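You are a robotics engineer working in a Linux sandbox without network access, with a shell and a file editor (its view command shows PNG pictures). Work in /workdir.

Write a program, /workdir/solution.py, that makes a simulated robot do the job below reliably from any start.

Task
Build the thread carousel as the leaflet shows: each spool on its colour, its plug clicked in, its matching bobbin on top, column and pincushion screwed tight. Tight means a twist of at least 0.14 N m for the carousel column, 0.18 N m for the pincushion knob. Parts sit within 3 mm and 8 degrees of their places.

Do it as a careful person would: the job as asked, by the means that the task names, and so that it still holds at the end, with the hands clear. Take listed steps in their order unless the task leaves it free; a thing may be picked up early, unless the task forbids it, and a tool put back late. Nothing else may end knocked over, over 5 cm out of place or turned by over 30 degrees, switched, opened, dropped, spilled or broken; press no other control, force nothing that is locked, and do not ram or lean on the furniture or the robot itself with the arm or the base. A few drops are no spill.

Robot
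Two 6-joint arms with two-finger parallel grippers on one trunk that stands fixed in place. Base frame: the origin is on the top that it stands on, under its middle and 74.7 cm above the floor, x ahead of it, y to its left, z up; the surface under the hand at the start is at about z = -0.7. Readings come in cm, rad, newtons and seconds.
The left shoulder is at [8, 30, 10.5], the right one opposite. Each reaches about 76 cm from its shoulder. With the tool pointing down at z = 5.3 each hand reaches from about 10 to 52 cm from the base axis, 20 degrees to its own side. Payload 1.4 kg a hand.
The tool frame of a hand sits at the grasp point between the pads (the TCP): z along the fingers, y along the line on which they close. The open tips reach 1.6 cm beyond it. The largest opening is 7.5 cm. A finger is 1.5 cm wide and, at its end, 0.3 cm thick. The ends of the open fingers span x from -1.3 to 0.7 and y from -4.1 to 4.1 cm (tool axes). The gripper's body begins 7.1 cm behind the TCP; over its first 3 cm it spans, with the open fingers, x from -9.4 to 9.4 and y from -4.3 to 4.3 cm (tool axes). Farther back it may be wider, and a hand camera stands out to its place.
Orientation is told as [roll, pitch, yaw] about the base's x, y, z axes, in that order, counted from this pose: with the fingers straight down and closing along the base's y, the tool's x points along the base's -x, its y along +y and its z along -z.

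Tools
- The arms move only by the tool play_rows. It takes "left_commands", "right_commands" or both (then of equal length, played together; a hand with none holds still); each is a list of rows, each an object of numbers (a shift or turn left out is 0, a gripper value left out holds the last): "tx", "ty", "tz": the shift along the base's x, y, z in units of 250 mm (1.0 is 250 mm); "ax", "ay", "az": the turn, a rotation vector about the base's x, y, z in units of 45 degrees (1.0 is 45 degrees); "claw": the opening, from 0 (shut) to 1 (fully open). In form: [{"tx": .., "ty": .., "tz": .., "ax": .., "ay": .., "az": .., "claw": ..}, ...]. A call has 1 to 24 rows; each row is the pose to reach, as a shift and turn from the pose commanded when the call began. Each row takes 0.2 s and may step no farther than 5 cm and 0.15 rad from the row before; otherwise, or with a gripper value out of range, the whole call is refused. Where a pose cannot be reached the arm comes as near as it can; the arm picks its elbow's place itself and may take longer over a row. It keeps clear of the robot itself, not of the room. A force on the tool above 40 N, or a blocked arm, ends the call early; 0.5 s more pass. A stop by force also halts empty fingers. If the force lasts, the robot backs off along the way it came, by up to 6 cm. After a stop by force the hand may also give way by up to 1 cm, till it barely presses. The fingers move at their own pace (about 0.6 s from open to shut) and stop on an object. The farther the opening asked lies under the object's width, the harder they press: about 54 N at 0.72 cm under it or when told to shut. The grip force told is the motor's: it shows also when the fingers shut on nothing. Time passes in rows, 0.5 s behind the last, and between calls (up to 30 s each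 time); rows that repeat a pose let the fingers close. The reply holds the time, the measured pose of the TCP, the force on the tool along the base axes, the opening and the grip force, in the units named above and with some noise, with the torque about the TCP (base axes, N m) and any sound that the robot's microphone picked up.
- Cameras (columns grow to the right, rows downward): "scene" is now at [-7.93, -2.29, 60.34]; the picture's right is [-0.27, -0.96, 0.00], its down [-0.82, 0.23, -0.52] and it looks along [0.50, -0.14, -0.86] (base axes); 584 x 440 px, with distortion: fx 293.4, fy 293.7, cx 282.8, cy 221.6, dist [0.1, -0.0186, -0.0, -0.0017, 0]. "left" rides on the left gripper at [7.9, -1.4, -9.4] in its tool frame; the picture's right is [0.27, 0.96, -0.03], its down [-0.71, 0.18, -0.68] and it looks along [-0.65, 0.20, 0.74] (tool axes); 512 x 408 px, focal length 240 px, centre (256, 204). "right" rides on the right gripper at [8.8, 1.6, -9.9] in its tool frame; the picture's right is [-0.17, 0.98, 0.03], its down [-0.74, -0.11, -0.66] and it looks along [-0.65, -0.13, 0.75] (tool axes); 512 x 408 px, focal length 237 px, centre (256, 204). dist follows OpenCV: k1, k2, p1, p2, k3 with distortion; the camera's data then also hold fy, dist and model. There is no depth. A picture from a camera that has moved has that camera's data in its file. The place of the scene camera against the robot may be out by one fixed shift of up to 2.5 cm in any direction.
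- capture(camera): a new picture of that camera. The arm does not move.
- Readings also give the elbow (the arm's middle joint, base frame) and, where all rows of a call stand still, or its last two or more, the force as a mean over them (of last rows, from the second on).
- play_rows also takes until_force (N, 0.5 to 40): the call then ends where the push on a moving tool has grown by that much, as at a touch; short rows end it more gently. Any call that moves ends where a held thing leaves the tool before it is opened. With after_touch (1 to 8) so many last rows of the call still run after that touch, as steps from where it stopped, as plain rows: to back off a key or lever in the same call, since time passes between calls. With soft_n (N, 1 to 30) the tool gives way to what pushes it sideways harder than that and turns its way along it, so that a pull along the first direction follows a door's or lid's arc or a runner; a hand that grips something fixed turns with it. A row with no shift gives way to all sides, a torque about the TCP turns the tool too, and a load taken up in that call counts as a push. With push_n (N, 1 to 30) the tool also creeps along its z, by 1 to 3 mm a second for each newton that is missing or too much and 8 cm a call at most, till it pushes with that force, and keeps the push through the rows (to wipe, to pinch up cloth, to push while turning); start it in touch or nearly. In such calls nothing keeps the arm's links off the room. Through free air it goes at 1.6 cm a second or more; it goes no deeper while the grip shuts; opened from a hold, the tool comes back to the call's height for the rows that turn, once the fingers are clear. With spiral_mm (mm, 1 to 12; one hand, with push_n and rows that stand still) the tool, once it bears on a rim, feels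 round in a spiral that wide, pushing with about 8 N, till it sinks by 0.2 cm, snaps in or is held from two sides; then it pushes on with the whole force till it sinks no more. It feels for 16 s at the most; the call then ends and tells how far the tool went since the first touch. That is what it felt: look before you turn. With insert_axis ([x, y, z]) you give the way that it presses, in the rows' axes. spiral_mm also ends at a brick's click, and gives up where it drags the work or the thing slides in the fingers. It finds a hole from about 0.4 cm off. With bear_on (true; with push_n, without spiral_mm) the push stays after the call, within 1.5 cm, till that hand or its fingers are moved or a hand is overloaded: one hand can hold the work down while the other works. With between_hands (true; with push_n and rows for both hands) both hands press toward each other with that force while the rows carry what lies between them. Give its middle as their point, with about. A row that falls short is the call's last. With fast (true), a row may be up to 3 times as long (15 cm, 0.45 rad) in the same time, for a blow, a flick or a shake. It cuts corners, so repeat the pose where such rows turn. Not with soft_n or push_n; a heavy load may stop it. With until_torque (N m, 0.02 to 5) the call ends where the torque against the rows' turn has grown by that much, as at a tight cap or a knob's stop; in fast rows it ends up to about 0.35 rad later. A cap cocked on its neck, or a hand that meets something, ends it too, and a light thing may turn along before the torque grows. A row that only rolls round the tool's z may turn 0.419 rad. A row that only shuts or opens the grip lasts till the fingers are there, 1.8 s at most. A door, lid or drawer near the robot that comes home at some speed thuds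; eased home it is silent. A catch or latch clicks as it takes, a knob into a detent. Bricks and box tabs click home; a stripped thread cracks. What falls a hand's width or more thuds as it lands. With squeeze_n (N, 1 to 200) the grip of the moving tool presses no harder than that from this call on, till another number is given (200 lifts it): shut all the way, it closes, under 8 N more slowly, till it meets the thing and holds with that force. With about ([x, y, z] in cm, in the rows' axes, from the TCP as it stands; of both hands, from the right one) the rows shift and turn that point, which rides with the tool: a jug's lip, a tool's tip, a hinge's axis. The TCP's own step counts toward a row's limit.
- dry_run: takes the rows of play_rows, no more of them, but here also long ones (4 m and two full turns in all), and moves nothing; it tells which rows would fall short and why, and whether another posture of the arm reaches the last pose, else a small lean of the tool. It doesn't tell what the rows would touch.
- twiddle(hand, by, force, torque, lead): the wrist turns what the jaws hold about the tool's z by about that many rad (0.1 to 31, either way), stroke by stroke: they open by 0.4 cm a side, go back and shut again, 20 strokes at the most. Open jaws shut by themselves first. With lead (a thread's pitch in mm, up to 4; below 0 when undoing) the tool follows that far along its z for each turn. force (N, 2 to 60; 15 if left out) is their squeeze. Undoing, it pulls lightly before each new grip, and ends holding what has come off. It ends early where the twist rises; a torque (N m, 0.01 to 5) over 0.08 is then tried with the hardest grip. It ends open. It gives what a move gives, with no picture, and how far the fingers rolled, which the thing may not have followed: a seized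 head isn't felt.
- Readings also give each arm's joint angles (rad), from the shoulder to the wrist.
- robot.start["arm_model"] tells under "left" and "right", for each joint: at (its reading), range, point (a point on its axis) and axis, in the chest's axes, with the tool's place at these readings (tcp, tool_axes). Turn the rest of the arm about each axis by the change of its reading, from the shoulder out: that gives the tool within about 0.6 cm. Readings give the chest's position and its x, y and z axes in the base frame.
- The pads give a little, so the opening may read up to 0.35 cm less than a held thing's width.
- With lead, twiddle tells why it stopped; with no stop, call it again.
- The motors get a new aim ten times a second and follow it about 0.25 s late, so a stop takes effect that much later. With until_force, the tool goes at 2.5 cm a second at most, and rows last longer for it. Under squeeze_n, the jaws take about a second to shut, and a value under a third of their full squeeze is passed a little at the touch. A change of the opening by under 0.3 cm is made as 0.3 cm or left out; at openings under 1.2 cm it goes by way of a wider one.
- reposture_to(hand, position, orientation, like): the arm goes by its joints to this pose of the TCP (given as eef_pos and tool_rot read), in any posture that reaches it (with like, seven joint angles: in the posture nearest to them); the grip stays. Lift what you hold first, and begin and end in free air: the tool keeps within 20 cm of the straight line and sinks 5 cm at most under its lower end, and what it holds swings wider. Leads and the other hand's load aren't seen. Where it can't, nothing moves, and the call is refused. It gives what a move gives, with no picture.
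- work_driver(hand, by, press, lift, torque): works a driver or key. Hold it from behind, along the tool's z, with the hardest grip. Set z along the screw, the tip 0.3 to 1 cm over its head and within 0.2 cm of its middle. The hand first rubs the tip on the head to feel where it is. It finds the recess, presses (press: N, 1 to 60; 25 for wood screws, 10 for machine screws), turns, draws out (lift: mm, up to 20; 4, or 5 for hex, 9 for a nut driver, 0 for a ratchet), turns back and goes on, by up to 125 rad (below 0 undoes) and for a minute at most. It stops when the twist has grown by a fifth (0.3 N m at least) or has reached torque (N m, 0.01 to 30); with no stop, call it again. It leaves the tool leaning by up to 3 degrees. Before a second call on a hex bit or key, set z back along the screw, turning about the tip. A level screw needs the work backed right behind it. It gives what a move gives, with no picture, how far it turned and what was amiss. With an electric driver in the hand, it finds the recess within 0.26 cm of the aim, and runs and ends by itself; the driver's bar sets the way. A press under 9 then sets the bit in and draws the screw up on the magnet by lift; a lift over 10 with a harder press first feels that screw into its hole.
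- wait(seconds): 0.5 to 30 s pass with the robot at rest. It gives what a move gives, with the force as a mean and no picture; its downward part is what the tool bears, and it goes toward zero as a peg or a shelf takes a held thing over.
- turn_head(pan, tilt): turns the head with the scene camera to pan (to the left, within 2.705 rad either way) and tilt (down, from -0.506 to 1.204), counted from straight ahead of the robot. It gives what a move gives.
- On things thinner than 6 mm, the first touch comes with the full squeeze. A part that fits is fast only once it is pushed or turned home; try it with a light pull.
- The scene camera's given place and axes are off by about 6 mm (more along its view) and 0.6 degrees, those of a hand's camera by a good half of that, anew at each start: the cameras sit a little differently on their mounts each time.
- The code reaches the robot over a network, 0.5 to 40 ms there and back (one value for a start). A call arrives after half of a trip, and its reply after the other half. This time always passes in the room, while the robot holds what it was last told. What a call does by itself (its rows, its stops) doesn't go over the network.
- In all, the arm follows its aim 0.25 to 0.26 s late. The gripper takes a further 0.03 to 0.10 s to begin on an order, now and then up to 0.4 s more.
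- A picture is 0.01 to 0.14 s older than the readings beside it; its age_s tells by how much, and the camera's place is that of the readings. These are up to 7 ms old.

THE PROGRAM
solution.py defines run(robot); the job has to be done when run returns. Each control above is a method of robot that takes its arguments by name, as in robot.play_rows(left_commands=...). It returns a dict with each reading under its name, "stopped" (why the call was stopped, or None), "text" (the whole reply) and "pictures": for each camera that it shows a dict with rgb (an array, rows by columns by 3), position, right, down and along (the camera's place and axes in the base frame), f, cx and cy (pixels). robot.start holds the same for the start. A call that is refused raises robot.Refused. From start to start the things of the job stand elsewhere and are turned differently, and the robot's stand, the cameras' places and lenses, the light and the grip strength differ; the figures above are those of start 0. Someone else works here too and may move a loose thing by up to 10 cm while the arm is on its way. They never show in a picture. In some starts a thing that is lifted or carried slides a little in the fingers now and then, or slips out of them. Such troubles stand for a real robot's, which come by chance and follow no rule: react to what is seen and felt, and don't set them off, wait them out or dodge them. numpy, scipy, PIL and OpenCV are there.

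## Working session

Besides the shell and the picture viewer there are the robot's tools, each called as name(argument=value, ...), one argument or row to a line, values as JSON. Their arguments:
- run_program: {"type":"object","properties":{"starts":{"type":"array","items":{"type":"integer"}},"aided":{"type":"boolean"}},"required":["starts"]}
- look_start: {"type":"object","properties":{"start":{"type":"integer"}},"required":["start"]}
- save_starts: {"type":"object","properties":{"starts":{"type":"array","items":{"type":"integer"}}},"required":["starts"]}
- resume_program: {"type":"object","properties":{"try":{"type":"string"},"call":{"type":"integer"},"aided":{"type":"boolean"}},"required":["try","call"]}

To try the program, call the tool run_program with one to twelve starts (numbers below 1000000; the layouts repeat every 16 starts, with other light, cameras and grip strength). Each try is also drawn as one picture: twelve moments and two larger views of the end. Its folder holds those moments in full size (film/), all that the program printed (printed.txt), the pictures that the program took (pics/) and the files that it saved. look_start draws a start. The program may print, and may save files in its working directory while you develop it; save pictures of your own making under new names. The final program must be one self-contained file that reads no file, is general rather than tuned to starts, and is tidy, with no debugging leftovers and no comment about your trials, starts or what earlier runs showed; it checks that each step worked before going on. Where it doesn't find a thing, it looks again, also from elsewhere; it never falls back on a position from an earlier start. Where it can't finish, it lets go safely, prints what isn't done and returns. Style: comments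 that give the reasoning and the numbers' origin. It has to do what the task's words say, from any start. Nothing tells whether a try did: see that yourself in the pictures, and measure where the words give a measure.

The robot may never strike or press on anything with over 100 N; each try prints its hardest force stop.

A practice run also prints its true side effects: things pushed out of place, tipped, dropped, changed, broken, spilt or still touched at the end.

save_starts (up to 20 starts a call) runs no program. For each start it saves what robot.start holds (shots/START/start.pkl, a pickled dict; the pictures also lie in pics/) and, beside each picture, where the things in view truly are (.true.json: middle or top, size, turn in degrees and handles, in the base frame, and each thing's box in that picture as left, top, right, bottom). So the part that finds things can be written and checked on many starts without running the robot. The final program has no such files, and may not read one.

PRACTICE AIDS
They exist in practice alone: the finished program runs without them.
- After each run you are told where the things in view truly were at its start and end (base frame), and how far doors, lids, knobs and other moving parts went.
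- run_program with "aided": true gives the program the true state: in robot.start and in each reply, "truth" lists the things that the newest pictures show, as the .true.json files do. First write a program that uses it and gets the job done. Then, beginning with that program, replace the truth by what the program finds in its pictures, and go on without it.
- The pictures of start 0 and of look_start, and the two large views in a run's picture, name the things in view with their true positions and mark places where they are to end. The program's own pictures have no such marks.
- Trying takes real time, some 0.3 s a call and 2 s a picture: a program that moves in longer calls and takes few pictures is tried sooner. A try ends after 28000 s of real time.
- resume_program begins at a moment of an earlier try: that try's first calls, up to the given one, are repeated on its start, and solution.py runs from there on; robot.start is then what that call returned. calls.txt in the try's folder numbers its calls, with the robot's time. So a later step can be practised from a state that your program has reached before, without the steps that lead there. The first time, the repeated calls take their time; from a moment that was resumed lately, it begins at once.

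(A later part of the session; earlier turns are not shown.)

run_program(
  starts=[300,301,302,303,304,305,306,307,308,309,310,311],
)

```text
start 300: the program ran to its end; ended at 1456 s after 884 calls; force stops 0; side effects: none; picture: runs/042_start300/film.png
truly, at the start (base frame, cm): carousel base middle [34.0, -1.1, 1.7], turned -91.0 degrees; red silk spool middle [37.2, 19.1, 1.7], turned 21.0 degrees; red silk bobbin middle [48.7, -8.7, 0.1], turned -8.0 degrees; yellow silk spool middle [23.7, 40.4, 1.7], turned 1.0 degrees; yellow silk bobbin middle [45.2, 18.5, 0.1], turned 103.0 degrees; green silk spool middle [41.5, 38.3, 1.7], turned -155.0 degrees; green silk bobbin middle [27.4, 29.2, 0.1], turned 51.0 degrees; blue silk spool middle [58.4, -35.1, 1.7], turned -91.0 degrees; blue silk bobbin middle [33.4, 14.1, 0.1], turned 80.0 degrees; quilting thimble middle [15.5, -15.5, 0.5], turned -91.0 degrees; brass dish middle [14.5, -0.1, 0.2], turned -103.0 degrees; bobbin plug middle [44.8, -29.4, 0.3], turned -164.0 degrees; bobbin plug middle [49.8, -18.2, 0.3], turned 45.0 degrees; bobbin plug middle [30.3, -16.0, 0.3], turned -53.0 degrees; bobbin plug middle [23.8, -21.8, 0.3], turned -119.0 degrees; carousel column middle [26.5, -31.6, 1.0], turned -162.0 degrees
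truly, at the end (base frame, cm): carousel base middle [34.0, -1.1, 1.7], turned -91.0 degrees; red silk spool middle [32.2, -6.4, 3.7], turned -54.0 degrees; red silk bobbin middle [32.2, -6.4, 7.6], turned 23.0 degrees; yellow silk spool middle [38.5, -4.4, 3.7], turned -76.0 degrees; yellow silk bobbin middle [38.5, -4.4, 7.6], turned 117.0 degrees; green silk spool middle [38.6, 2.1, 3.7], turned 159.0 degrees; green silk bobbin middle [38.7, 2.1, 7.6], turned -25.0 degrees; blue silk spool middle [32.4, 4.2, 3.7], turned -167.0 degrees; blue silk bobbin middle [32.4, 4.2, 7.6], turned 89.0 degrees; quilting thimble middle [28.4, -1.0, 2.5], turned 74.0 degrees; brass dish middle [34.0, -1.2, 11.0], turned -163.0 degrees; bobbin plug middle [32.2, -6.4, 6.4], turned 176.0 degrees; bobbin plug middle [38.6, 2.1, 6.4], turned 52.0 degrees; bobbin plug middle [32.4, 4.2, 6.4], turned 69.0 degrees; bobbin plug middle [38.5, -4.4, 6.4], turned -87.0 degrees; carousel column middle [34.0, -1.1, 6.6], turned 160.0 degrees
Setback: the blue bobbin is not where it was.
The carousel is built.

start 301: the program ran to its end; ended at 1274 s after 787 calls; force stops 0; side effects: none; picture: runs/042_start301/film.png
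truly, at the start (base frame, cm): carousel base middle [39.1, -9.4, 1.5], turned -10.0 degrees; red silk spool middle [25.7, -0.7, 1.5], turned 77.0 degrees; red silk bobbin middle [37.7, 30.3, -0.1], turned 77.0 degrees; yellow silk spool middle [37.0, 8.7, 1.5], turned -128.0 degrees; yellow silk bobbin middle [19.7, 5.2, -0.1], turned -125.0 degrees; green silk spool middle [42.1, 24.0, 1.5], turned -129.0 degrees; green silk bobbin middle [42.7, 36.9, -0.1], turned -140.0 degrees; blue silk spool middle [19.8, 19.5, 1.5], turned 86.0 degrees; blue silk bobbin middle [30.1, 19.3, -0.1], turned 74.0 degrees; quilting thimble middle [14.5, 1.8, 0.4], turned 67.0 degrees; brass dish middle [29.2, -50.4, 0.0], turned 49.0 degrees; bobbin plug middle [46.0, -27.1, 0.1], turned -53.0 degrees; bobbin plug middle [44.8, -31.6, 0.1], turned -42.0 degrees; bobbin plug middle [14.3, -6.6, 0.1], turned -73.0 degrees; bobbin plug middle [13.0, -28.9, 0.1], turned -137.0 degrees; carousel column middle [13.6, -13.5, 0.8], turned -7.0 degrees
truly, at the end (base frame, cm): carousel base middle [39.1, -9.4, 1.5], turned -10.0 degrees; red silk spool middle [44.0, -12.0, 3.5], turned -32.0 degrees; red silk bobbin middle [44.0, -12.0, 7.4], turned 32.0 degrees; yellow silk spool middle [43.2, -5.5, 3.5], turned 83.0 degrees; yellow silk bobbin middle [43.2, -5.5, 7.4], turned -170.0 degrees; green silk spool middle [36.7, -4.4, 3.5], turned -175.0 degrees; green silk bobbin middle [36.7, -4.4, 7.4], turned 145.0 degrees; blue silk spool middle [33.6, -10.2, 3.5], turned 162.0 degrees; blue silk bobbin middle [33.6, -10.2, 7.4], turned 44.0 degrees; quilting thimble middle [38.1, -14.9, 2.4], turned 68.0 degrees; brass dish middle [39.1, -9.5, 10.8], turned 139.0 degrees; bobbin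 plug middle [36.7, -4.4, 6.2], turned 141.0 degrees; bobbin plug middle [43.2, -5.5, 6.2], turned 84.0 degrees; bobbin plug middle [33.6, -10.2, 6.2], turned 159.0 degrees; bobbin plug middle [44.0, -12.0, 6.2], turned 29.0 degrees; carousel column middle [39.1, -9.4, 6.4], turned -151.0 degrees
The carousel is built.

start 302: the program ran to its end; ended at 1370 s after 824 calls; force stops 0; side effects: none; picture: runs/042_start302/film.png
truly, at the start (base frame, cm): carousel base middle [38.4, 1.5, 1.3], turned -115.0 degrees; red silk spool middle [25.7, 10.1, 1.4], turned -177.0 degrees; red silk bobbin middle [44.8, 28.3, -0.3], turned 132.0 degrees; yellow silk spool middle [41.2, 20.0, 1.4], turned 153.0 degrees; yellow silk bobbin middle [34.1, 13.2, -0.3], turned -3.0 degrees; green silk spool middle [57.4, 29.3, 1.4], turned 1.0 degrees; green silk bobbin middle [50.0, -4.0, -0.3], turned 94.0 degrees; blue silk spool middle [52.0, 8.6, 1.4], turned 12.0 degrees; blue silk bobbin middle [46.2, 11.9, -0.3], turned -83.0 degrees; quilting thimble middle [20.2, 5.2, 0.2], turned 18.0 degrees; brass dish middle [52.1, -32.8, -0.2], turned -26.0 degrees; bobbin plug middle [17.8, -20.1, 0.0], turned -73.0 degrees; bobbin plug middle [27.4, -16.9, 0.0], turned -61.0 degrees; bobbin plug middle [23.1, -30.4, 0.0], turned -126.0 degrees; bobbin plug middle [12.9, 2.6, 0.0], turned 100.0 degrees; carousel column middle [40.3, -31.2, 0.7], turned 109.0 degrees
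truly, at the end (base frame, cm): carousel base middle [38.4, 1.5, 1.3], turned -116.0 degrees; red silk spool middle [34.6, -2.5, 3.4], turned 171.0 degrees; red silk bobbin middle [34.6, -2.5, 7.2], turned 117.0 degrees; yellow silk spool middle [41.1, -3.4, 3.4], turned 150.0 degrees; yellow silk bobbin middle [41.1, -3.4, 7.2], turned 11.0 degrees; green silk spool middle [43.9, 2.6, 3.4], turned -46.0 degrees; green silk bobbin middle [43.9, 2.6, 7.2], turned 3.0 degrees; blue silk spool middle [39.2, 7.1, 3.4], turned -52.0 degrees; blue silk bobbin middle [39.2, 7.1, 7.2], turned -39.0 degrees; quilting thimble middle [33.4, 3.9, 2.2], turned 48.0 degrees; brass dish middle [38.4, 1.5, 10.6], turned -11.0 degrees; bobbin plug middle [41.1, -3.4, 6.1], turned -67.0 degrees; bobbin plug middle [43.9, 2.6, 6.1], turned 87.0 degrees; bobbin plug middle [34.6, -2.5, 6.1], turned 149.0 degrees; bobbin plug middle [39.2, 7.1, 6.1], turned 50.0 degrees; carousel column middle [38.4, 1.5, 6.3], turned -70.0 degrees
The carousel is built.

start 303: the program ran to its end; ended at 1287 s after 804 calls; force stops 0; side effects: none; picture: runs/042_start303/film.png
truly, at the start (base frame, cm): carousel base middle [27.7, 15.6, 2.0], turned 153.0 degrees; red silk spool middle [8.9, -3.3, 2.0], turned 102.0 degrees; red silk bobbin middle [44.1, 9.4, 0.4], turned 173.0 degrees; yellow silk spool middle [42.3, 33.7, 2.0], turned -61.0 degrees; yellow silk bobbin middle [46.0, 24.0, 0.4], turned -139.0 degrees; green silk spool middle [41.0, 48.2, 2.0], turned -32.0 degrees; green silk bobbin middle [54.3, 13.4, 0.4], turned -169.0 degrees; blue silk spool middle [47.8, 16.2, 2.0], turned 81.0 degrees; blue silk bobbin middle [61.1, 34.6, 0.4], turned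 110.0 degrees; quilting thimble middle [36.7, 3.1, 0.9], turned 143.0 degrees; brass dish middle [45.3, -14.1, 0.5], turned -146.0 degrees; bobbin plug middle [32.0, -3.0, 0.6], turned -15.0 degrees; bobbin plug middle [44.8, -34.7, 0.6], turned -159.0 degrees; bobbin plug middle [48.8, -29.9, 0.6], turned -115.0 degrees; bobbin plug middle [24.2, -4.3, 0.6], turned 116.0 degrees; carousel column middle [23.9, -28.5, 1.3], turned -27.0 degrees
truly, at the end (base frame, cm): carousel base middle [27.6, 15.6, 2.0], turned 153.0 degrees; red silk spool middle [23.7, 19.6, 4.0], turned -164.0 degrees; red silk bobbin middle [23.8, 19.6, 7.9], turned -158.0 degrees; yellow silk spool middle [22.7, 13.1, 4.0], turned 165.0 degrees; yellow silk bobbin middle [22.7, 13.1, 7.9], turned 176.0 degrees; green silk spool middle [28.5, 10.1, 4.0], turned -124.0 degrees; green silk bobbin middle [28.5, 10.1, 7.9], turned 146.0 degrees; blue silk spool middle [33.2, 14.7, 4.0], turned 111.0 degrees; blue silk bobbin middle [33.3, 14.7, 7.9], turned 125.0 degrees; quilting thimble middle [30.2, 20.6, 2.9], turned 173.0 degrees; brass dish middle [27.7, 15.6, 11.3], turned -56.0 degrees; bobbin plug middle [33.2, 14.7, 6.8], turned -68.0 degrees; bobbin plug middle [23.7, 19.6, 6.7], turned 105.0 degrees; bobbin plug middle [22.7, 13.1, 6.8], turned -169.0 degrees; bobbin plug middle [28.5, 10.1, 6.7], turned -159.0 degrees; carousel column middle [27.6, 15.6, 6.9], turned -141.0 degrees
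The carousel is built.

start 304: the program ran to its end; ended at 1350 s after 837 calls; force stops 0; side effects: none; picture: runs/042_start304/film.png
truly, at the start (base frame, cm): carousel base middle [34.3, -12.4, 1.5], turned -102.0 degrees; red silk spool middle [13.9, 4.4, 1.5], turned -87.0 degrees; red silk bobbin middle [38.8, 5.6, -0.1], turned 90.0 degrees; yellow silk spool middle [46.8, 2.6, 1.5], turned 5.0 degrees; yellow silk bobbin middle [35.9, 13.2, -0.1], turned -75.0 degrees; green silk spool middle [50.2, 17.2, 1.5], turned 178.0 degrees; green silk bobbin middle [39.3, 22.6, -0.1], turned 83.0 degrees; blue silk spool middle [26.5, 2.1, 1.5], turned -72.0 degrees; blue silk bobbin middle [39.6, 0.5, -0.1], turned -71.0 degrees; quilting thimble middle [51.4, -1.0, 0.4], turned -148.0 degrees; brass dish middle [40.6, -38.0, 0.0], turned -169.0 degrees; bobbin plug middle [46.8, -27.1, 0.1], turned -158.0 degrees; bobbin plug middle [18.1, -17.7, 0.1], turned -97.0 degrees; bobbin plug middle [20.0, -30.3, 0.1], turned -177.0 degrees; bobbin plug middle [51.7, -48.9, 0.1], turned -72.0 degrees; carousel column middle [39.1, -26.7, 0.8], turned -71.0 degrees
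truly, at the end (base frame, cm): carousel base middle [34.3, -12.4, 1.5], turned -102.0 degrees; red silk spool middle [31.6, -17.2, 3.5], turned -101.0 degrees; red silk bobbin middle [31.6, -17.2, 7.4], turned 90.0 degrees; yellow silk spool middle [38.1, -16.5, 3.5], turned 109.0 degrees; yellow silk bobbin middle [38.1, -16.5, 7.4], turned -90.0 degrees; green silk spool middle [39.5, -10.1, 3.5], turned 8.0 degrees; green silk bobbin middle [39.5, -10.1, 7.4], turned 23.0 degrees; blue silk spool middle [33.8, -6.8, 3.5], turned -73.0 degrees; blue silk bobbin middle [33.8, -6.8, 7.4], turned -26.0 degrees; quilting thimble middle [28.9, -11.2, 2.4], turned -163.0 degrees; brass dish middle [34.4, -12.4, 10.8], turned -94.0 degrees; bobbin plug middle [33.8, -6.8, 6.2], turned 146.0 degrees; bobbin plug middle [38.1, -16.5, 6.3], turned -76.0 degrees; bobbin plug middle [39.5, -10.1, 6.2], turned 54.0 degrees; bobbin plug middle [31.6, -17.2, 6.3], turned 165.0 degrees; carousel column middle [34.3, -12.4, 6.5], turned 149.0 degrees
Setback: the dish slipped out of the fingers.
The carousel is built.

start 305: the program ran to its end; ended at 1288 s after 782 calls; force stops 0; side effects: none; picture: runs/042_start305/film.png
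truly, at the start (base frame, cm): carousel base middle [20.8, 0.5, 1.7], turned 94.0 degrees; red silk spool middle [25.8, -24.0, 1.7], turned 80.0 degrees; red silk bobbin middle [46.5, 24.8, 0.1], turned 88.0 degrees; yellow silk spool middle [46.4, 0.3, 1.7], turned 123.0 degrees; yellow silk bobbin middle [31.4, 19.0, 0.1], turned 93.0 degrees; green silk spool middle [36.5, 17.2, 1.7], turned 38.0 degrees; green silk bobbin middle [45.4, 30.6, 0.1], turned 168.0 degrees; blue silk spool middle [26.6, 24.4, 1.7], turned -141.0 degrees; blue silk bobbin middle [35.0, 24.8, 0.1], turned -129.0 degrees; quilting thimble middle [37.2, -7.1, 0.6], turned 171.0 degrees; brass dish middle [14.1, -16.3, 0.2], turned 80.0 degrees; bobbin plug middle [33.0, -40.4, 0.3], turned -43.0 degrees; bobbin plug middle [48.1, -15.6, 0.3], turned -164.0 degrees; bobbin plug middle [45.2, -10.8, 0.3], turned -121.0 degrees; bobbin plug middle [46.7, -36.4, 0.3], turned -59.0 degrees; carousel column middle [43.8, -27.5, 1.0], turned -146.0 degrees
truly, at the end (base frame, cm): carousel base middle [20.8, 0.5, 1.7], turned 94.0 degrees; red silk spool middle [22.2, 5.9, 3.7], turned 143.0 degrees; red silk bobbin middle [22.2, 5.9, 7.6], turned 28.0 degrees; yellow silk spool middle [16.1, 3.4, 3.7], turned 123.0 degrees; yellow silk bobbin middle [16.1, 3.4, 7.6], turned 78.0 degrees; green silk spool middle [16.5, -3.2, 3.7], turned -58.0 degrees; green silk bobbin middle [16.5, -3.2, 7.6], turned 63.0 degrees; blue silk spool middle [22.9, -4.7, 3.7], turned -171.0 degrees; blue silk bobbin middle [22.9, -4.7, 7.6], turned -174.0 degrees; quilting thimble middle [26.4, 0.9, 2.6], turned 36.0 degrees; brass dish middle [20.8, 0.5, 11.0], turned 140.0 degrees; bobbin plug middle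 [22.2, 5.9, 6.4], turned 65.0 degrees; bobbin plug middle [16.5, -3.2, 6.4], turned -82.0 degrees; bobbin plug middle [22.9, -4.7, 6.4], turned -73.0 degrees; bobbin plug middle [16.1, 3.4, 6.5], turned -118.0 degrees; carousel column middle [20.8, 0.5, 6.7], turned -52.0 degrees
The carousel is built.

start 306: the program ran to its end; ended at 1354 s after 841 calls; force stops 0; side effects: none; picture: runs/042_start306/film.png
truly, at the start (base frame, cm): carousel base middle [42.2, 18.3, 1.8], turned -107.0 degrees; red silk spool middle [24.4, 29.1, 1.8], turned 133.0 degrees; red silk bobbin middle [44.7, 40.4, 0.2], turned -110.0 degrees; yellow silk spool middle [43.5, -22.1, 1.8], turned 33.0 degrees; yellow silk bobbin middle [16.1, 27.4, 0.2], turned 119.0 degrees; green silk spool middle [31.3, 56.1, 1.8], turned -55.0 degrees; green silk bobbin middle [17.8, 21.3, 0.2], turned 47.0 degrees; blue silk spool middle [38.7, 43.7, 1.8], turned -31.0 degrees; blue silk bobbin middle [37.3, 39.1, 0.2], turned 7.0 degrees; quilting thimble middle [28.9, 22.4, 0.7], turned -126.0 degrees; brass dish middle [47.2, 1.1, 0.3], turned -147.0 degrees; bobbin plug middle [15.3, -4.7, 0.4], turned 157.0 degrees; bobbin plug middle [25.5, -1.2, 0.4], turned -129.0 degrees; bobbin plug middle [52.8, -9.0, 0.4], turned -56.0 degrees; bobbin plug middle [29.7, -4.1, 0.4], turned -175.0 degrees; carousel column middle [15.8, 12.2, 1.1], turned -54.0 degrees
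truly, at the end (base frame, cm): carousel base middle [42.2, 18.3, 1.8], turned -107.0 degrees; red silk spool middle [39.0, 13.8, 3.8], turned 15.0 degrees; red silk bobbin middle [39.0, 13.8, 7.7], turned -140.0 degrees; yellow silk spool middle [45.6, 13.9, 3.8], turned 120.0 degrees; yellow silk bobbin middle [45.7, 13.9, 7.7], turned -46.0 degrees; green silk spool middle [47.5, 20.2, 3.8], turned -65.0 degrees; blue silk spool middle [42.2, 23.9, 3.8], turned -151.0 degrees; blue silk bobbin middle [42.1, 23.9, 7.7], turned -9.0 degrees; quilting thimble middle [37.0, 20.0, 2.7], turned -156.0 degrees; brass dish middle [42.2, 18.3, 11.1], turned -132.0 degrees; bobbin plug middle [45.6, 13.9, 6.5], turned -115.0 degrees; bobbin plug middle [42.2, 23.9, 6.5], turned 131.0 degrees; bobbin plug middle [39.0, 13.8, 6.5], turned -160.0 degrees; carousel column middle [42.2, 18.3, 6.7], turned -130.0 degrees; pincushion knob middle [42.2, 18.3, 13.2], turned 95.0 degrees; plug block middle [38.2, -5.2, 0.6], turned -69.0 degrees
The carousel is built.

start 307: the program ran to its end; ended at 1793 s after 1127 calls; force stops 0; side effects: none; picture: runs/042_start307/film.png
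truly, at the start (base frame, cm): carousel base middle [34.8, 1.0, 1.9], turned -100.0 degrees; red silk spool middle [40.1, 13.0, 2.0], turned 145.0 degrees; red silk bobbin middle [39.7, 28.0, 0.3], turned -157.0 degrees; yellow silk spool middle [35.7, 33.9, 2.0], turned -101.0 degrees; yellow silk bobbin middle [57.4, 24.1, 0.3], turned 153.0 degrees; green silk spool middle [33.1, 15.3, 2.0], turned 161.0 degrees; green silk bobbin middle [45.6, 21.7, 0.3], turned -158.0 degrees; blue silk spool middle [30.2, 36.2, 2.0], turned 152.0 degrees; blue silk bobbin middle [26.3, 18.0, 0.3], turned 136.0 degrees; quilting thimble middle [22.0, -5.2, 0.8], turned -128.0 degrees; brass dish middle [42.7, -35.7, 0.4], turned 148.0 degrees; bobbin plug middle [47.0, -27.7, 0.6], turned -53.0 degrees; bobbin plug middle [23.3, 13.0, 0.6], turned 109.0 degrees; bobbin plug middle [45.9, -8.8, 0.6], turned -148.0 degrees; bobbin plug middle [10.9, -19.6, 0.6], turned -148.0 degrees; carousel column middle [19.7, -15.2, 1.3], turned -88.0 degrees
truly, at the end (base frame, cm): carousel base middle [34.8, 1.0, 1.9], turned -100.0 degrees; red silk spool middle [32.1, -3.9, 4.0], turned 66.0 degrees; red silk bobbin middle [32.2, -3.9, 7.8], turned 128.0 degrees; yellow silk spool middle [38.6, -3.0, 4.0], turned -118.0 degrees; yellow silk bobbin middle [38.6, -3.0, 7.8], turned 108.0 degrees; green silk spool middle [39.8, 3.4, 4.0], turned 165.0 degrees; green silk bobbin middle [39.9, 3.4, 7.8], turned 141.0 degrees; blue silk spool middle [34.1, 6.6, 4.0], turned 85.0 degrees; blue silk bobbin middle [34.1, 6.6, 7.8], turned 90.0 degrees; quilting thimble middle [29.2, 2.0, 2.8], turned 156.0 degrees; brass dish middle [34.8, 1.1, 11.2], turned -153.0 degrees; bobbin plug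 middle [32.1, -3.9, 6.7], turned 145.0 degrees; bobbin plug middle [38.6, -3.0, 6.7], turned -97.0 degrees; bobbin plug middle [39.8, 3.4, 6.7], turned 48.0 degrees; bobbin plug middle [34.1, 6.6, 6.7], turned 7.0 degrees; carousel column middle [34.8, 1.0, 6.9], turned 155.0 degrees
Setback: the blue spool is not where it was.
Setback: the right arm stopped: row 4 (row 4: the arm would meet the robot's body; short by 0.4 cm and 0.035 rad).
Setback: the plug has turned too far in the fingers.
Setback: the plug slipped out of the fingers.
Setback: the plug has turned too far in the fingers.
The carousel is built.

start 308: the program ran to its end; ended at 1320 s after 781 calls; force stops 0; side effects: none; picture: runs/042_start308/film.png
truly, at the start (base frame, cm): carousel base middle [31.1, -4.9, 2.0], turned -109.0 degrees; red silk spool middle [14.9, 9.1, 2.0], turned -36.0 degrees; red silk bobbin middle [38.0, 33.3, 0.3], turned 157.0 degrees; yellow silk spool middle [29.7, 33.6, 2.0], turned 16.0 degrees; yellow silk bobbin middle [27.1, -16.6, 0.3], turned -14.0 degrees; green silk spool middle [15.4, -27.9, 2.0], turned -28.0 degrees; green silk bobbin middle [27.2, 8.3, 0.3], turned -10.0 degrees; blue silk spool middle [34.4, 13.5, 2.0], turned 153.0 degrees; blue silk bobbin middle [54.2, 25.2, 0.3], turned -83.0 degrees; quilting thimble middle [44.4, -35.2, 0.8], turned -168.0 degrees; brass dish middle [18.7, -15.6, 0.5], turned 18.0 degrees; bobbin plug middle [47.3, -28.6, 0.6], turned 24.0 degrees; bobbin plug middle [39.2, -19.6, 0.6], turned -158.0 degrees; bobbin plug middle [23.0, -28.8, 0.6], turned -52.0 degrees; bobbin plug middle [19.1, 2.2, 0.6], turned 172.0 degrees; carousel column middle [44.9, -6.4, 1.3], turned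 131.0 degrees
truly, at the end (base frame, cm): carousel base middle [31.1, -4.9, 2.0], turned -110.0 degrees; red silk spool middle [27.7, -9.3, 4.0], turned -65.0 degrees; red silk bobbin middle [27.7, -9.3, 7.8], turned 112.0 degrees; yellow silk spool middle [34.3, -9.5, 4.0], turned -30.0 degrees; yellow silk bobbin middle [34.3, -9.6, 7.8], turned -59.0 degrees; green silk spool middle [36.4, -3.3, 4.0], turned -28.0 degrees; green silk bobbin middle [36.4, -3.3, 7.8], turned -100.0 degrees; blue silk spool middle [31.3, 0.7, 4.0], turned 82.0 degrees; blue silk bobbin middle [31.3, 0.7, 7.8], turned -173.0 degrees; quilting thimble middle [25.9, -3.0, 2.8], turned 162.0 degrees; brass dish middle [31.2, -4.9, 11.3], turned -42.0 degrees; bobbin plug middle [36.4, -3.3, 6.7], turned 47.0 degrees; bobbin plug middle [34.3, -9.5, 6.7], turned -71.0 degrees; bobbin plug middle [27.7, -9.3, 6.7], turned 140.0 degrees; bobbin plug middle [31.3, 0.7, 6.7], turned 176.0 degrees; carousel column middle [31.1, -4.9, 6.9], turned -63.0 degrees
The carousel is built.

start 309: the program ran to its end; ended at 1403 s after 861 calls; force stops 0; side effects: none; picture: runs/042_start309/film.png
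truly, at the start (base frame, cm): carousel base middle [35.2, -3.8, 1.3], turned -83.0 degrees; red silk spool middle [25.4, -46.3, 1.4], turned -177.0 degrees; red silk bobbin middle [22.0, 0.1, -0.3], turned 127.0 degrees; yellow silk spool middle [49.9, -15.0, 1.4], turned 157.0 degrees; yellow silk bobbin middle [48.0, 3.0, -0.3], turned 167.0 degrees; green silk spool middle [19.3, 22.3, 1.4], turned 89.0 degrees; green silk bobbin middle [17.1, 25.9, -0.3], turned 81.0 degrees; blue silk spool middle [36.8, 18.4, 1.4], turned -7.0 degrees; blue silk bobbin middle [32.0, 7.7, -0.3], turned 37.0 degrees; quilting thimble middle [40.2, -34.0, 0.2], turned 128.0 degrees; brass dish middle [58.4, -36.2, -0.2], turned -117.0 degrees; bobbin plug middle [31.9, -18.4, -0.1], turned 46.0 degrees; bobbin plug middle [40.4, -27.8, -0.1], turned -128.0 degrees; bobbin plug middle [46.4, -22.0, -0.1], turned -11.0 degrees; bobbin plug middle [15.5, -24.6, -0.1], turned 82.0 degrees; carousel column middle [11.7, -3.6, 0.6], turned 169.0 degrees
truly, at the end (base frame, cm): carousel base middle [35.1, -3.8, 1.3], turned -86.0 degrees; red silk spool middle [33.8, -9.2, 3.4], turned -59.0 degrees; red silk bobbin middle [33.8, -9.2, 7.2], turned 125.0 degrees; yellow silk spool middle [39.9, -6.7, 3.4], turned -41.0 degrees; yellow silk bobbin middle [39.9, -6.7, 7.2], turned -121.0 degrees; green silk spool middle [39.3, -0.1, 3.4], turned -125.0 degrees; green silk bobbin middle [39.3, -0.1, 7.2], turned 139.0 degrees; blue silk spool middle [33.0, 1.4, 3.4], turned -55.0 degrees; blue silk bobbin middle [33.0, 1.4, 7.2], turned 52.0 degrees; quilting thimble middle [29.5, -4.2, 2.2], turned 141.0 degrees; brass dish middle [35.0, -3.7, 10.6], turned -74.0 degrees; bobbin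 plug middle [39.9, -6.7, 6.1], turned -94.0 degrees; bobbin plug middle [39.3, -0.1, 6.1], turned 75.0 degrees; bobbin plug middle [33.0, 1.4, 6.1], turned -168.0 degrees; bobbin plug middle [33.8, -9.2, 6.1], turned -79.0 degrees; carousel column middle [35.1, -3.8, 6.3], turned -62.0 degrees
The carousel is built.

start 310: the program ran to its end; ended at 1347 s after 837 calls; force stops 0; side effects: none; picture: runs/042_start310/film.png
truly, at the start (base frame, cm): carousel base middle [36.7, 15.2, 2.1], turned -107.0 degrees; red silk bobbin middle [26.1, 28.8, 0.5], turned 95.0 degrees; yellow silk spool middle [48.3, 8.1, 2.1], turned 29.0 degrees; yellow silk bobbin middle [45.7, 37.7, 0.5], turned 52.0 degrees; green silk bobbin middle [16.0, 20.4, 0.5], turned -160.0 degrees; blue silk spool middle [47.4, -2.8, 2.1], turned -119.0 degrees; blue silk bobbin middle [48.4, 27.2, 0.5], turned 103.0 degrees; quilting thimble middle [30.3, -3.2, 1.0], turned -21.0 degrees; brass dish middle [38.4, -32.3, 0.6], turned -21.0 degrees; bobbin plug middle [45.8, -14.4, 0.7], turned 129.0 degrees; bobbin plug middle [42.4, -21.5, 0.7], turned -122.0 degrees; bobbin plug middle [34.6, 1.5, 0.7], turned 176.0 degrees; bobbin plug middle [24.0, 1.5, 0.7], turned -154.0 degrees; carousel column middle [15.7, -4.9, 1.4], turned -54.0 degrees; pincushion knob middle [32.8, 44.8, 2.3], turned -146.0 degrees; plug block middle [36.7, -11.6, 0.9], turned -97.0 degrees
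truly, at the end (base frame, cm): carousel base middle [36.8, 14.9, 2.1], turned -110.0 degrees; red silk spool middle [33.4, 10.5, 4.1], turned 50.0 degrees; red silk bobbin middle [33.5, 10.5, 8.0], turned 35.0 degrees; yellow silk spool middle [40.0, 10.3, 4.1], turned 15.0 degrees; yellow silk bobbin middle [40.1, 10.3, 8.0], turned 6.0 degrees; green silk spool middle [42.2, 16.5, 4.1], turned -104.0 degrees; green silk bobbin middle [42.2, 16.5, 8.0], turned -130.0 degrees; blue silk spool middle [37.1, 20.5, 4.1], turned -168.0 degrees; blue silk bobbin middle [37.1, 20.5, 8.0], turned 104.0 degrees; quilting thimble middle [31.6, 16.8, 3.0], turned 8.0 degrees; brass dish middle [36.8, 14.9, 11.4], turned 114.0 degrees; bobbin plug middle [37.1, 20.5, 6.9], turned -113.0 degrees; bobbin plug middle [33.4, 10.5, 6.9], turned -70.0 degrees; bobbin plug middle [42.2, 16.5, 6.8], turned 89.0 degrees; carousel column middle [36.8, 14.9, 7.1], turned -60.0 degrees; pincushion knob middle [36.8, 14.9, 13.5], turned 139.0 degrees
Setback: the plug slipped out of the fingers.
The carousel is built.

start 311: the program ran to its end; ended at 1754 s after 1012 calls; force stops 0; side effects: none; picture: runs/042_start311/film.png
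truly, at the start (base frame, cm): carousel base middle [37.1, -0.4, 2.2], turned -87.0 degrees; red silk spool middle [27.8, 17.3, 2.2], turned -39.0 degrees; red silk bobbin middle [31.4, 25.9, 0.6], turned 20.0 degrees; yellow silk spool middle [40.5, 31.6, 2.2], turned -40.0 degrees; yellow silk bobbin middle [34.3, 36.8, 0.6], turned -119.0 degrees; green silk spool middle [43.8, 18.3, 2.2], turned -88.0 degrees; green silk bobbin middle [19.6, 15.2, 0.6], turned 157.0 degrees; blue silk spool middle [14.4, -23.9, 2.2], turned 101.0 degrees; blue silk bobbin middle [43.0, 12.1, 0.6], turned 13.0 degrees; quilting thimble middle [37.7, 22.3, 1.0], turned -139.0 degrees; brass dish middle [28.2, -12.6, 0.7], turned -119.0 degrees; bobbin plug middle [26.4, -23.3, 0.8], turned -104.0 degrees; bobbin plug middle [18.6, -12.1, 0.8], turned 56.0 degrees; bobbin plug middle [43.3, -19.4, 0.8], turned 166.0 degrees; bobbin plug middle [50.7, -25.9, 0.8], turned -168.0 degrees; carousel column middle [28.0, -33.8, 1.5], turned 101.0 degrees
truly, at the end (base frame, cm): carousel base middle [37.1, -0.4, 2.2], turned -87.0 degrees; red silk spool middle [35.7, -5.8, 4.2], turned 99.0 degrees; red silk bobbin middle [35.8, -5.8, 8.1], turned -54.0 degrees; yellow silk spool middle [41.8, -3.5, 4.2], turned -164.0 degrees; yellow silk bobbin middle [41.9, -3.5, 8.1], turned -134.0 degrees; green silk spool middle [41.5, 3.0, 4.2], turned -81.0 degrees; green silk bobbin middle [41.5, 3.1, 8.1], turned -173.0 degrees; blue silk spool middle [35.2, 4.8, 4.2], turned -93.0 degrees; blue silk bobbin middle [35.2, 4.8, 8.1], turned -18.0 degrees; quilting thimble middle [31.5, -0.7, 3.0], turned -123.0 degrees; brass dish middle [37.1, -0.4, 11.5], turned -133.0 degrees; bobbin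 plug middle [35.2, 4.8, 7.0], turned 85.0 degrees; bobbin plug middle [41.5, 3.0, 6.9], turned 60.0 degrees; bobbin plug middle [35.7, -5.8, 6.9], turned -65.0 degrees; bobbin plug middle [41.8, -3.5, 6.9], turned -90.0 degrees; carousel column middle [37.1, -0.4, 7.1], turned -63.0 degrees
Setback: the thimble is not where it was.
The carousel is built.
```

```bash
cd /workdir && ls runs/042_start307 runs/042_start307/film; ls runs/042_start307/pics | tail -4; python3 -c "
import cv2;print(cv2.imread('runs/042_start307/film.png').shape)"; cat tmp/fz[01].txt | grep -c .; grep CRASH tmp/fz[01].txt
```

```text
runs/042_start307:
calls.txt
film
film.png
pics
printed.txt
solution.py

runs/042_start307/film:
00_0s.png
01_46s.png
02_110s.png
03_178s.png
04_283s.png
05_439s.png
06_621s.png
07_811s.png
08_1003s.png
09_1236s.png
10_1522s.png
11_1793s.png
994_right.json
994_right.png
998_right.json
998_right.png
(1000, 1280, 3)
38
```

View /workdir/runs/042_start307/film.png

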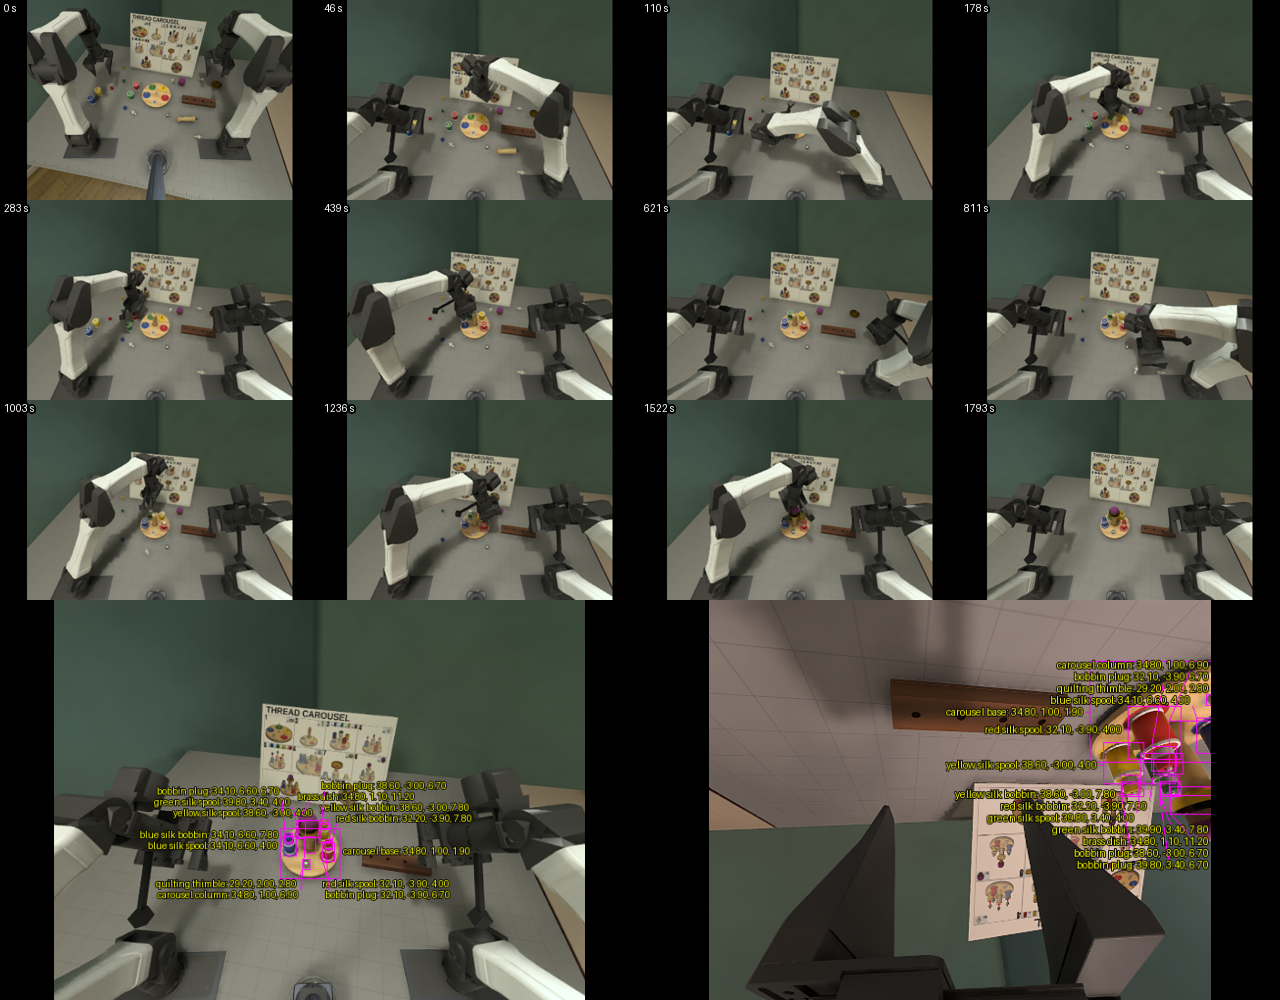

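```bash
cd /workdir && cat > dev/ends.py <<'EOF'
import sys,glob,cv2,numpy as np,os
ims=[]
for d in sorted(glob.glob(f'/workdir/runs/{sys.argv[1]}_*')):
    f=max(glob.glob(d+'/pics/*t.png'),key=lambda s:int(os.path.basename(s).split('_')[0]))
    im=cv2.imread(f); h=cv2.cvtColor(im,cv2.COLOR_BGR2HSV); m=(h[...,1]>90)&(h[...,2]>50); m[:,:100]=m[:,412:]=0; m[:30]=m[330:]=0
    y,x=(int(np.median(a)) for a in np.nonzero(m)); c=cv2.getRectSubPix(im,(230,230),(x,y))[::-1,::-1]
    c=cv2.resize(c,(380,380),interpolation=cv2.INTER_CUBIC); c=(255*(c/255.)**.75).astype(np.uint8); cv2.putText(c,d.split('start')[1],(4,16),0,.55,(0,255,255),1); ims.append(c)
while len(ims)%4: ims.append(ims[0]*0)
cv2.imwrite('/workdir/tmp/m.png',np.vstack([np.hstack(ims[i:i+4]) for i in range(0,len(ims),4)]))
EOF
python3 dev/ends.py 042; tail -5 runs/042_start307/calls.txt | cut -c1-250; grep -c -i "snap\|click" runs/042_*/calls.txt | tr '\n' ' '
```

```text
1123 1788.4 s dry_run
1124 1790.6 s play_rows
1125 1790.6 s capture
1126 1791.2 s dry_run
1127 1793.3 s play_rows
runs/042_start300/calls.txt:0 runs/042_start301/calls.txt:0 runs/042_start302/calls.txt:0 runs/042_start303/calls.txt:0 runs/042_start304/calls.txt:0 runs/042_start305/calls.txt:0 runs/042_start306/calls.txt:0 runs/042_start307/calls.txt:0 runs/042_start308/calls.txt:0 runs/042_start309/calls.txt:0 runs/042_start310/calls.txt:0 runs/042_start311/calls.txt:0 
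```

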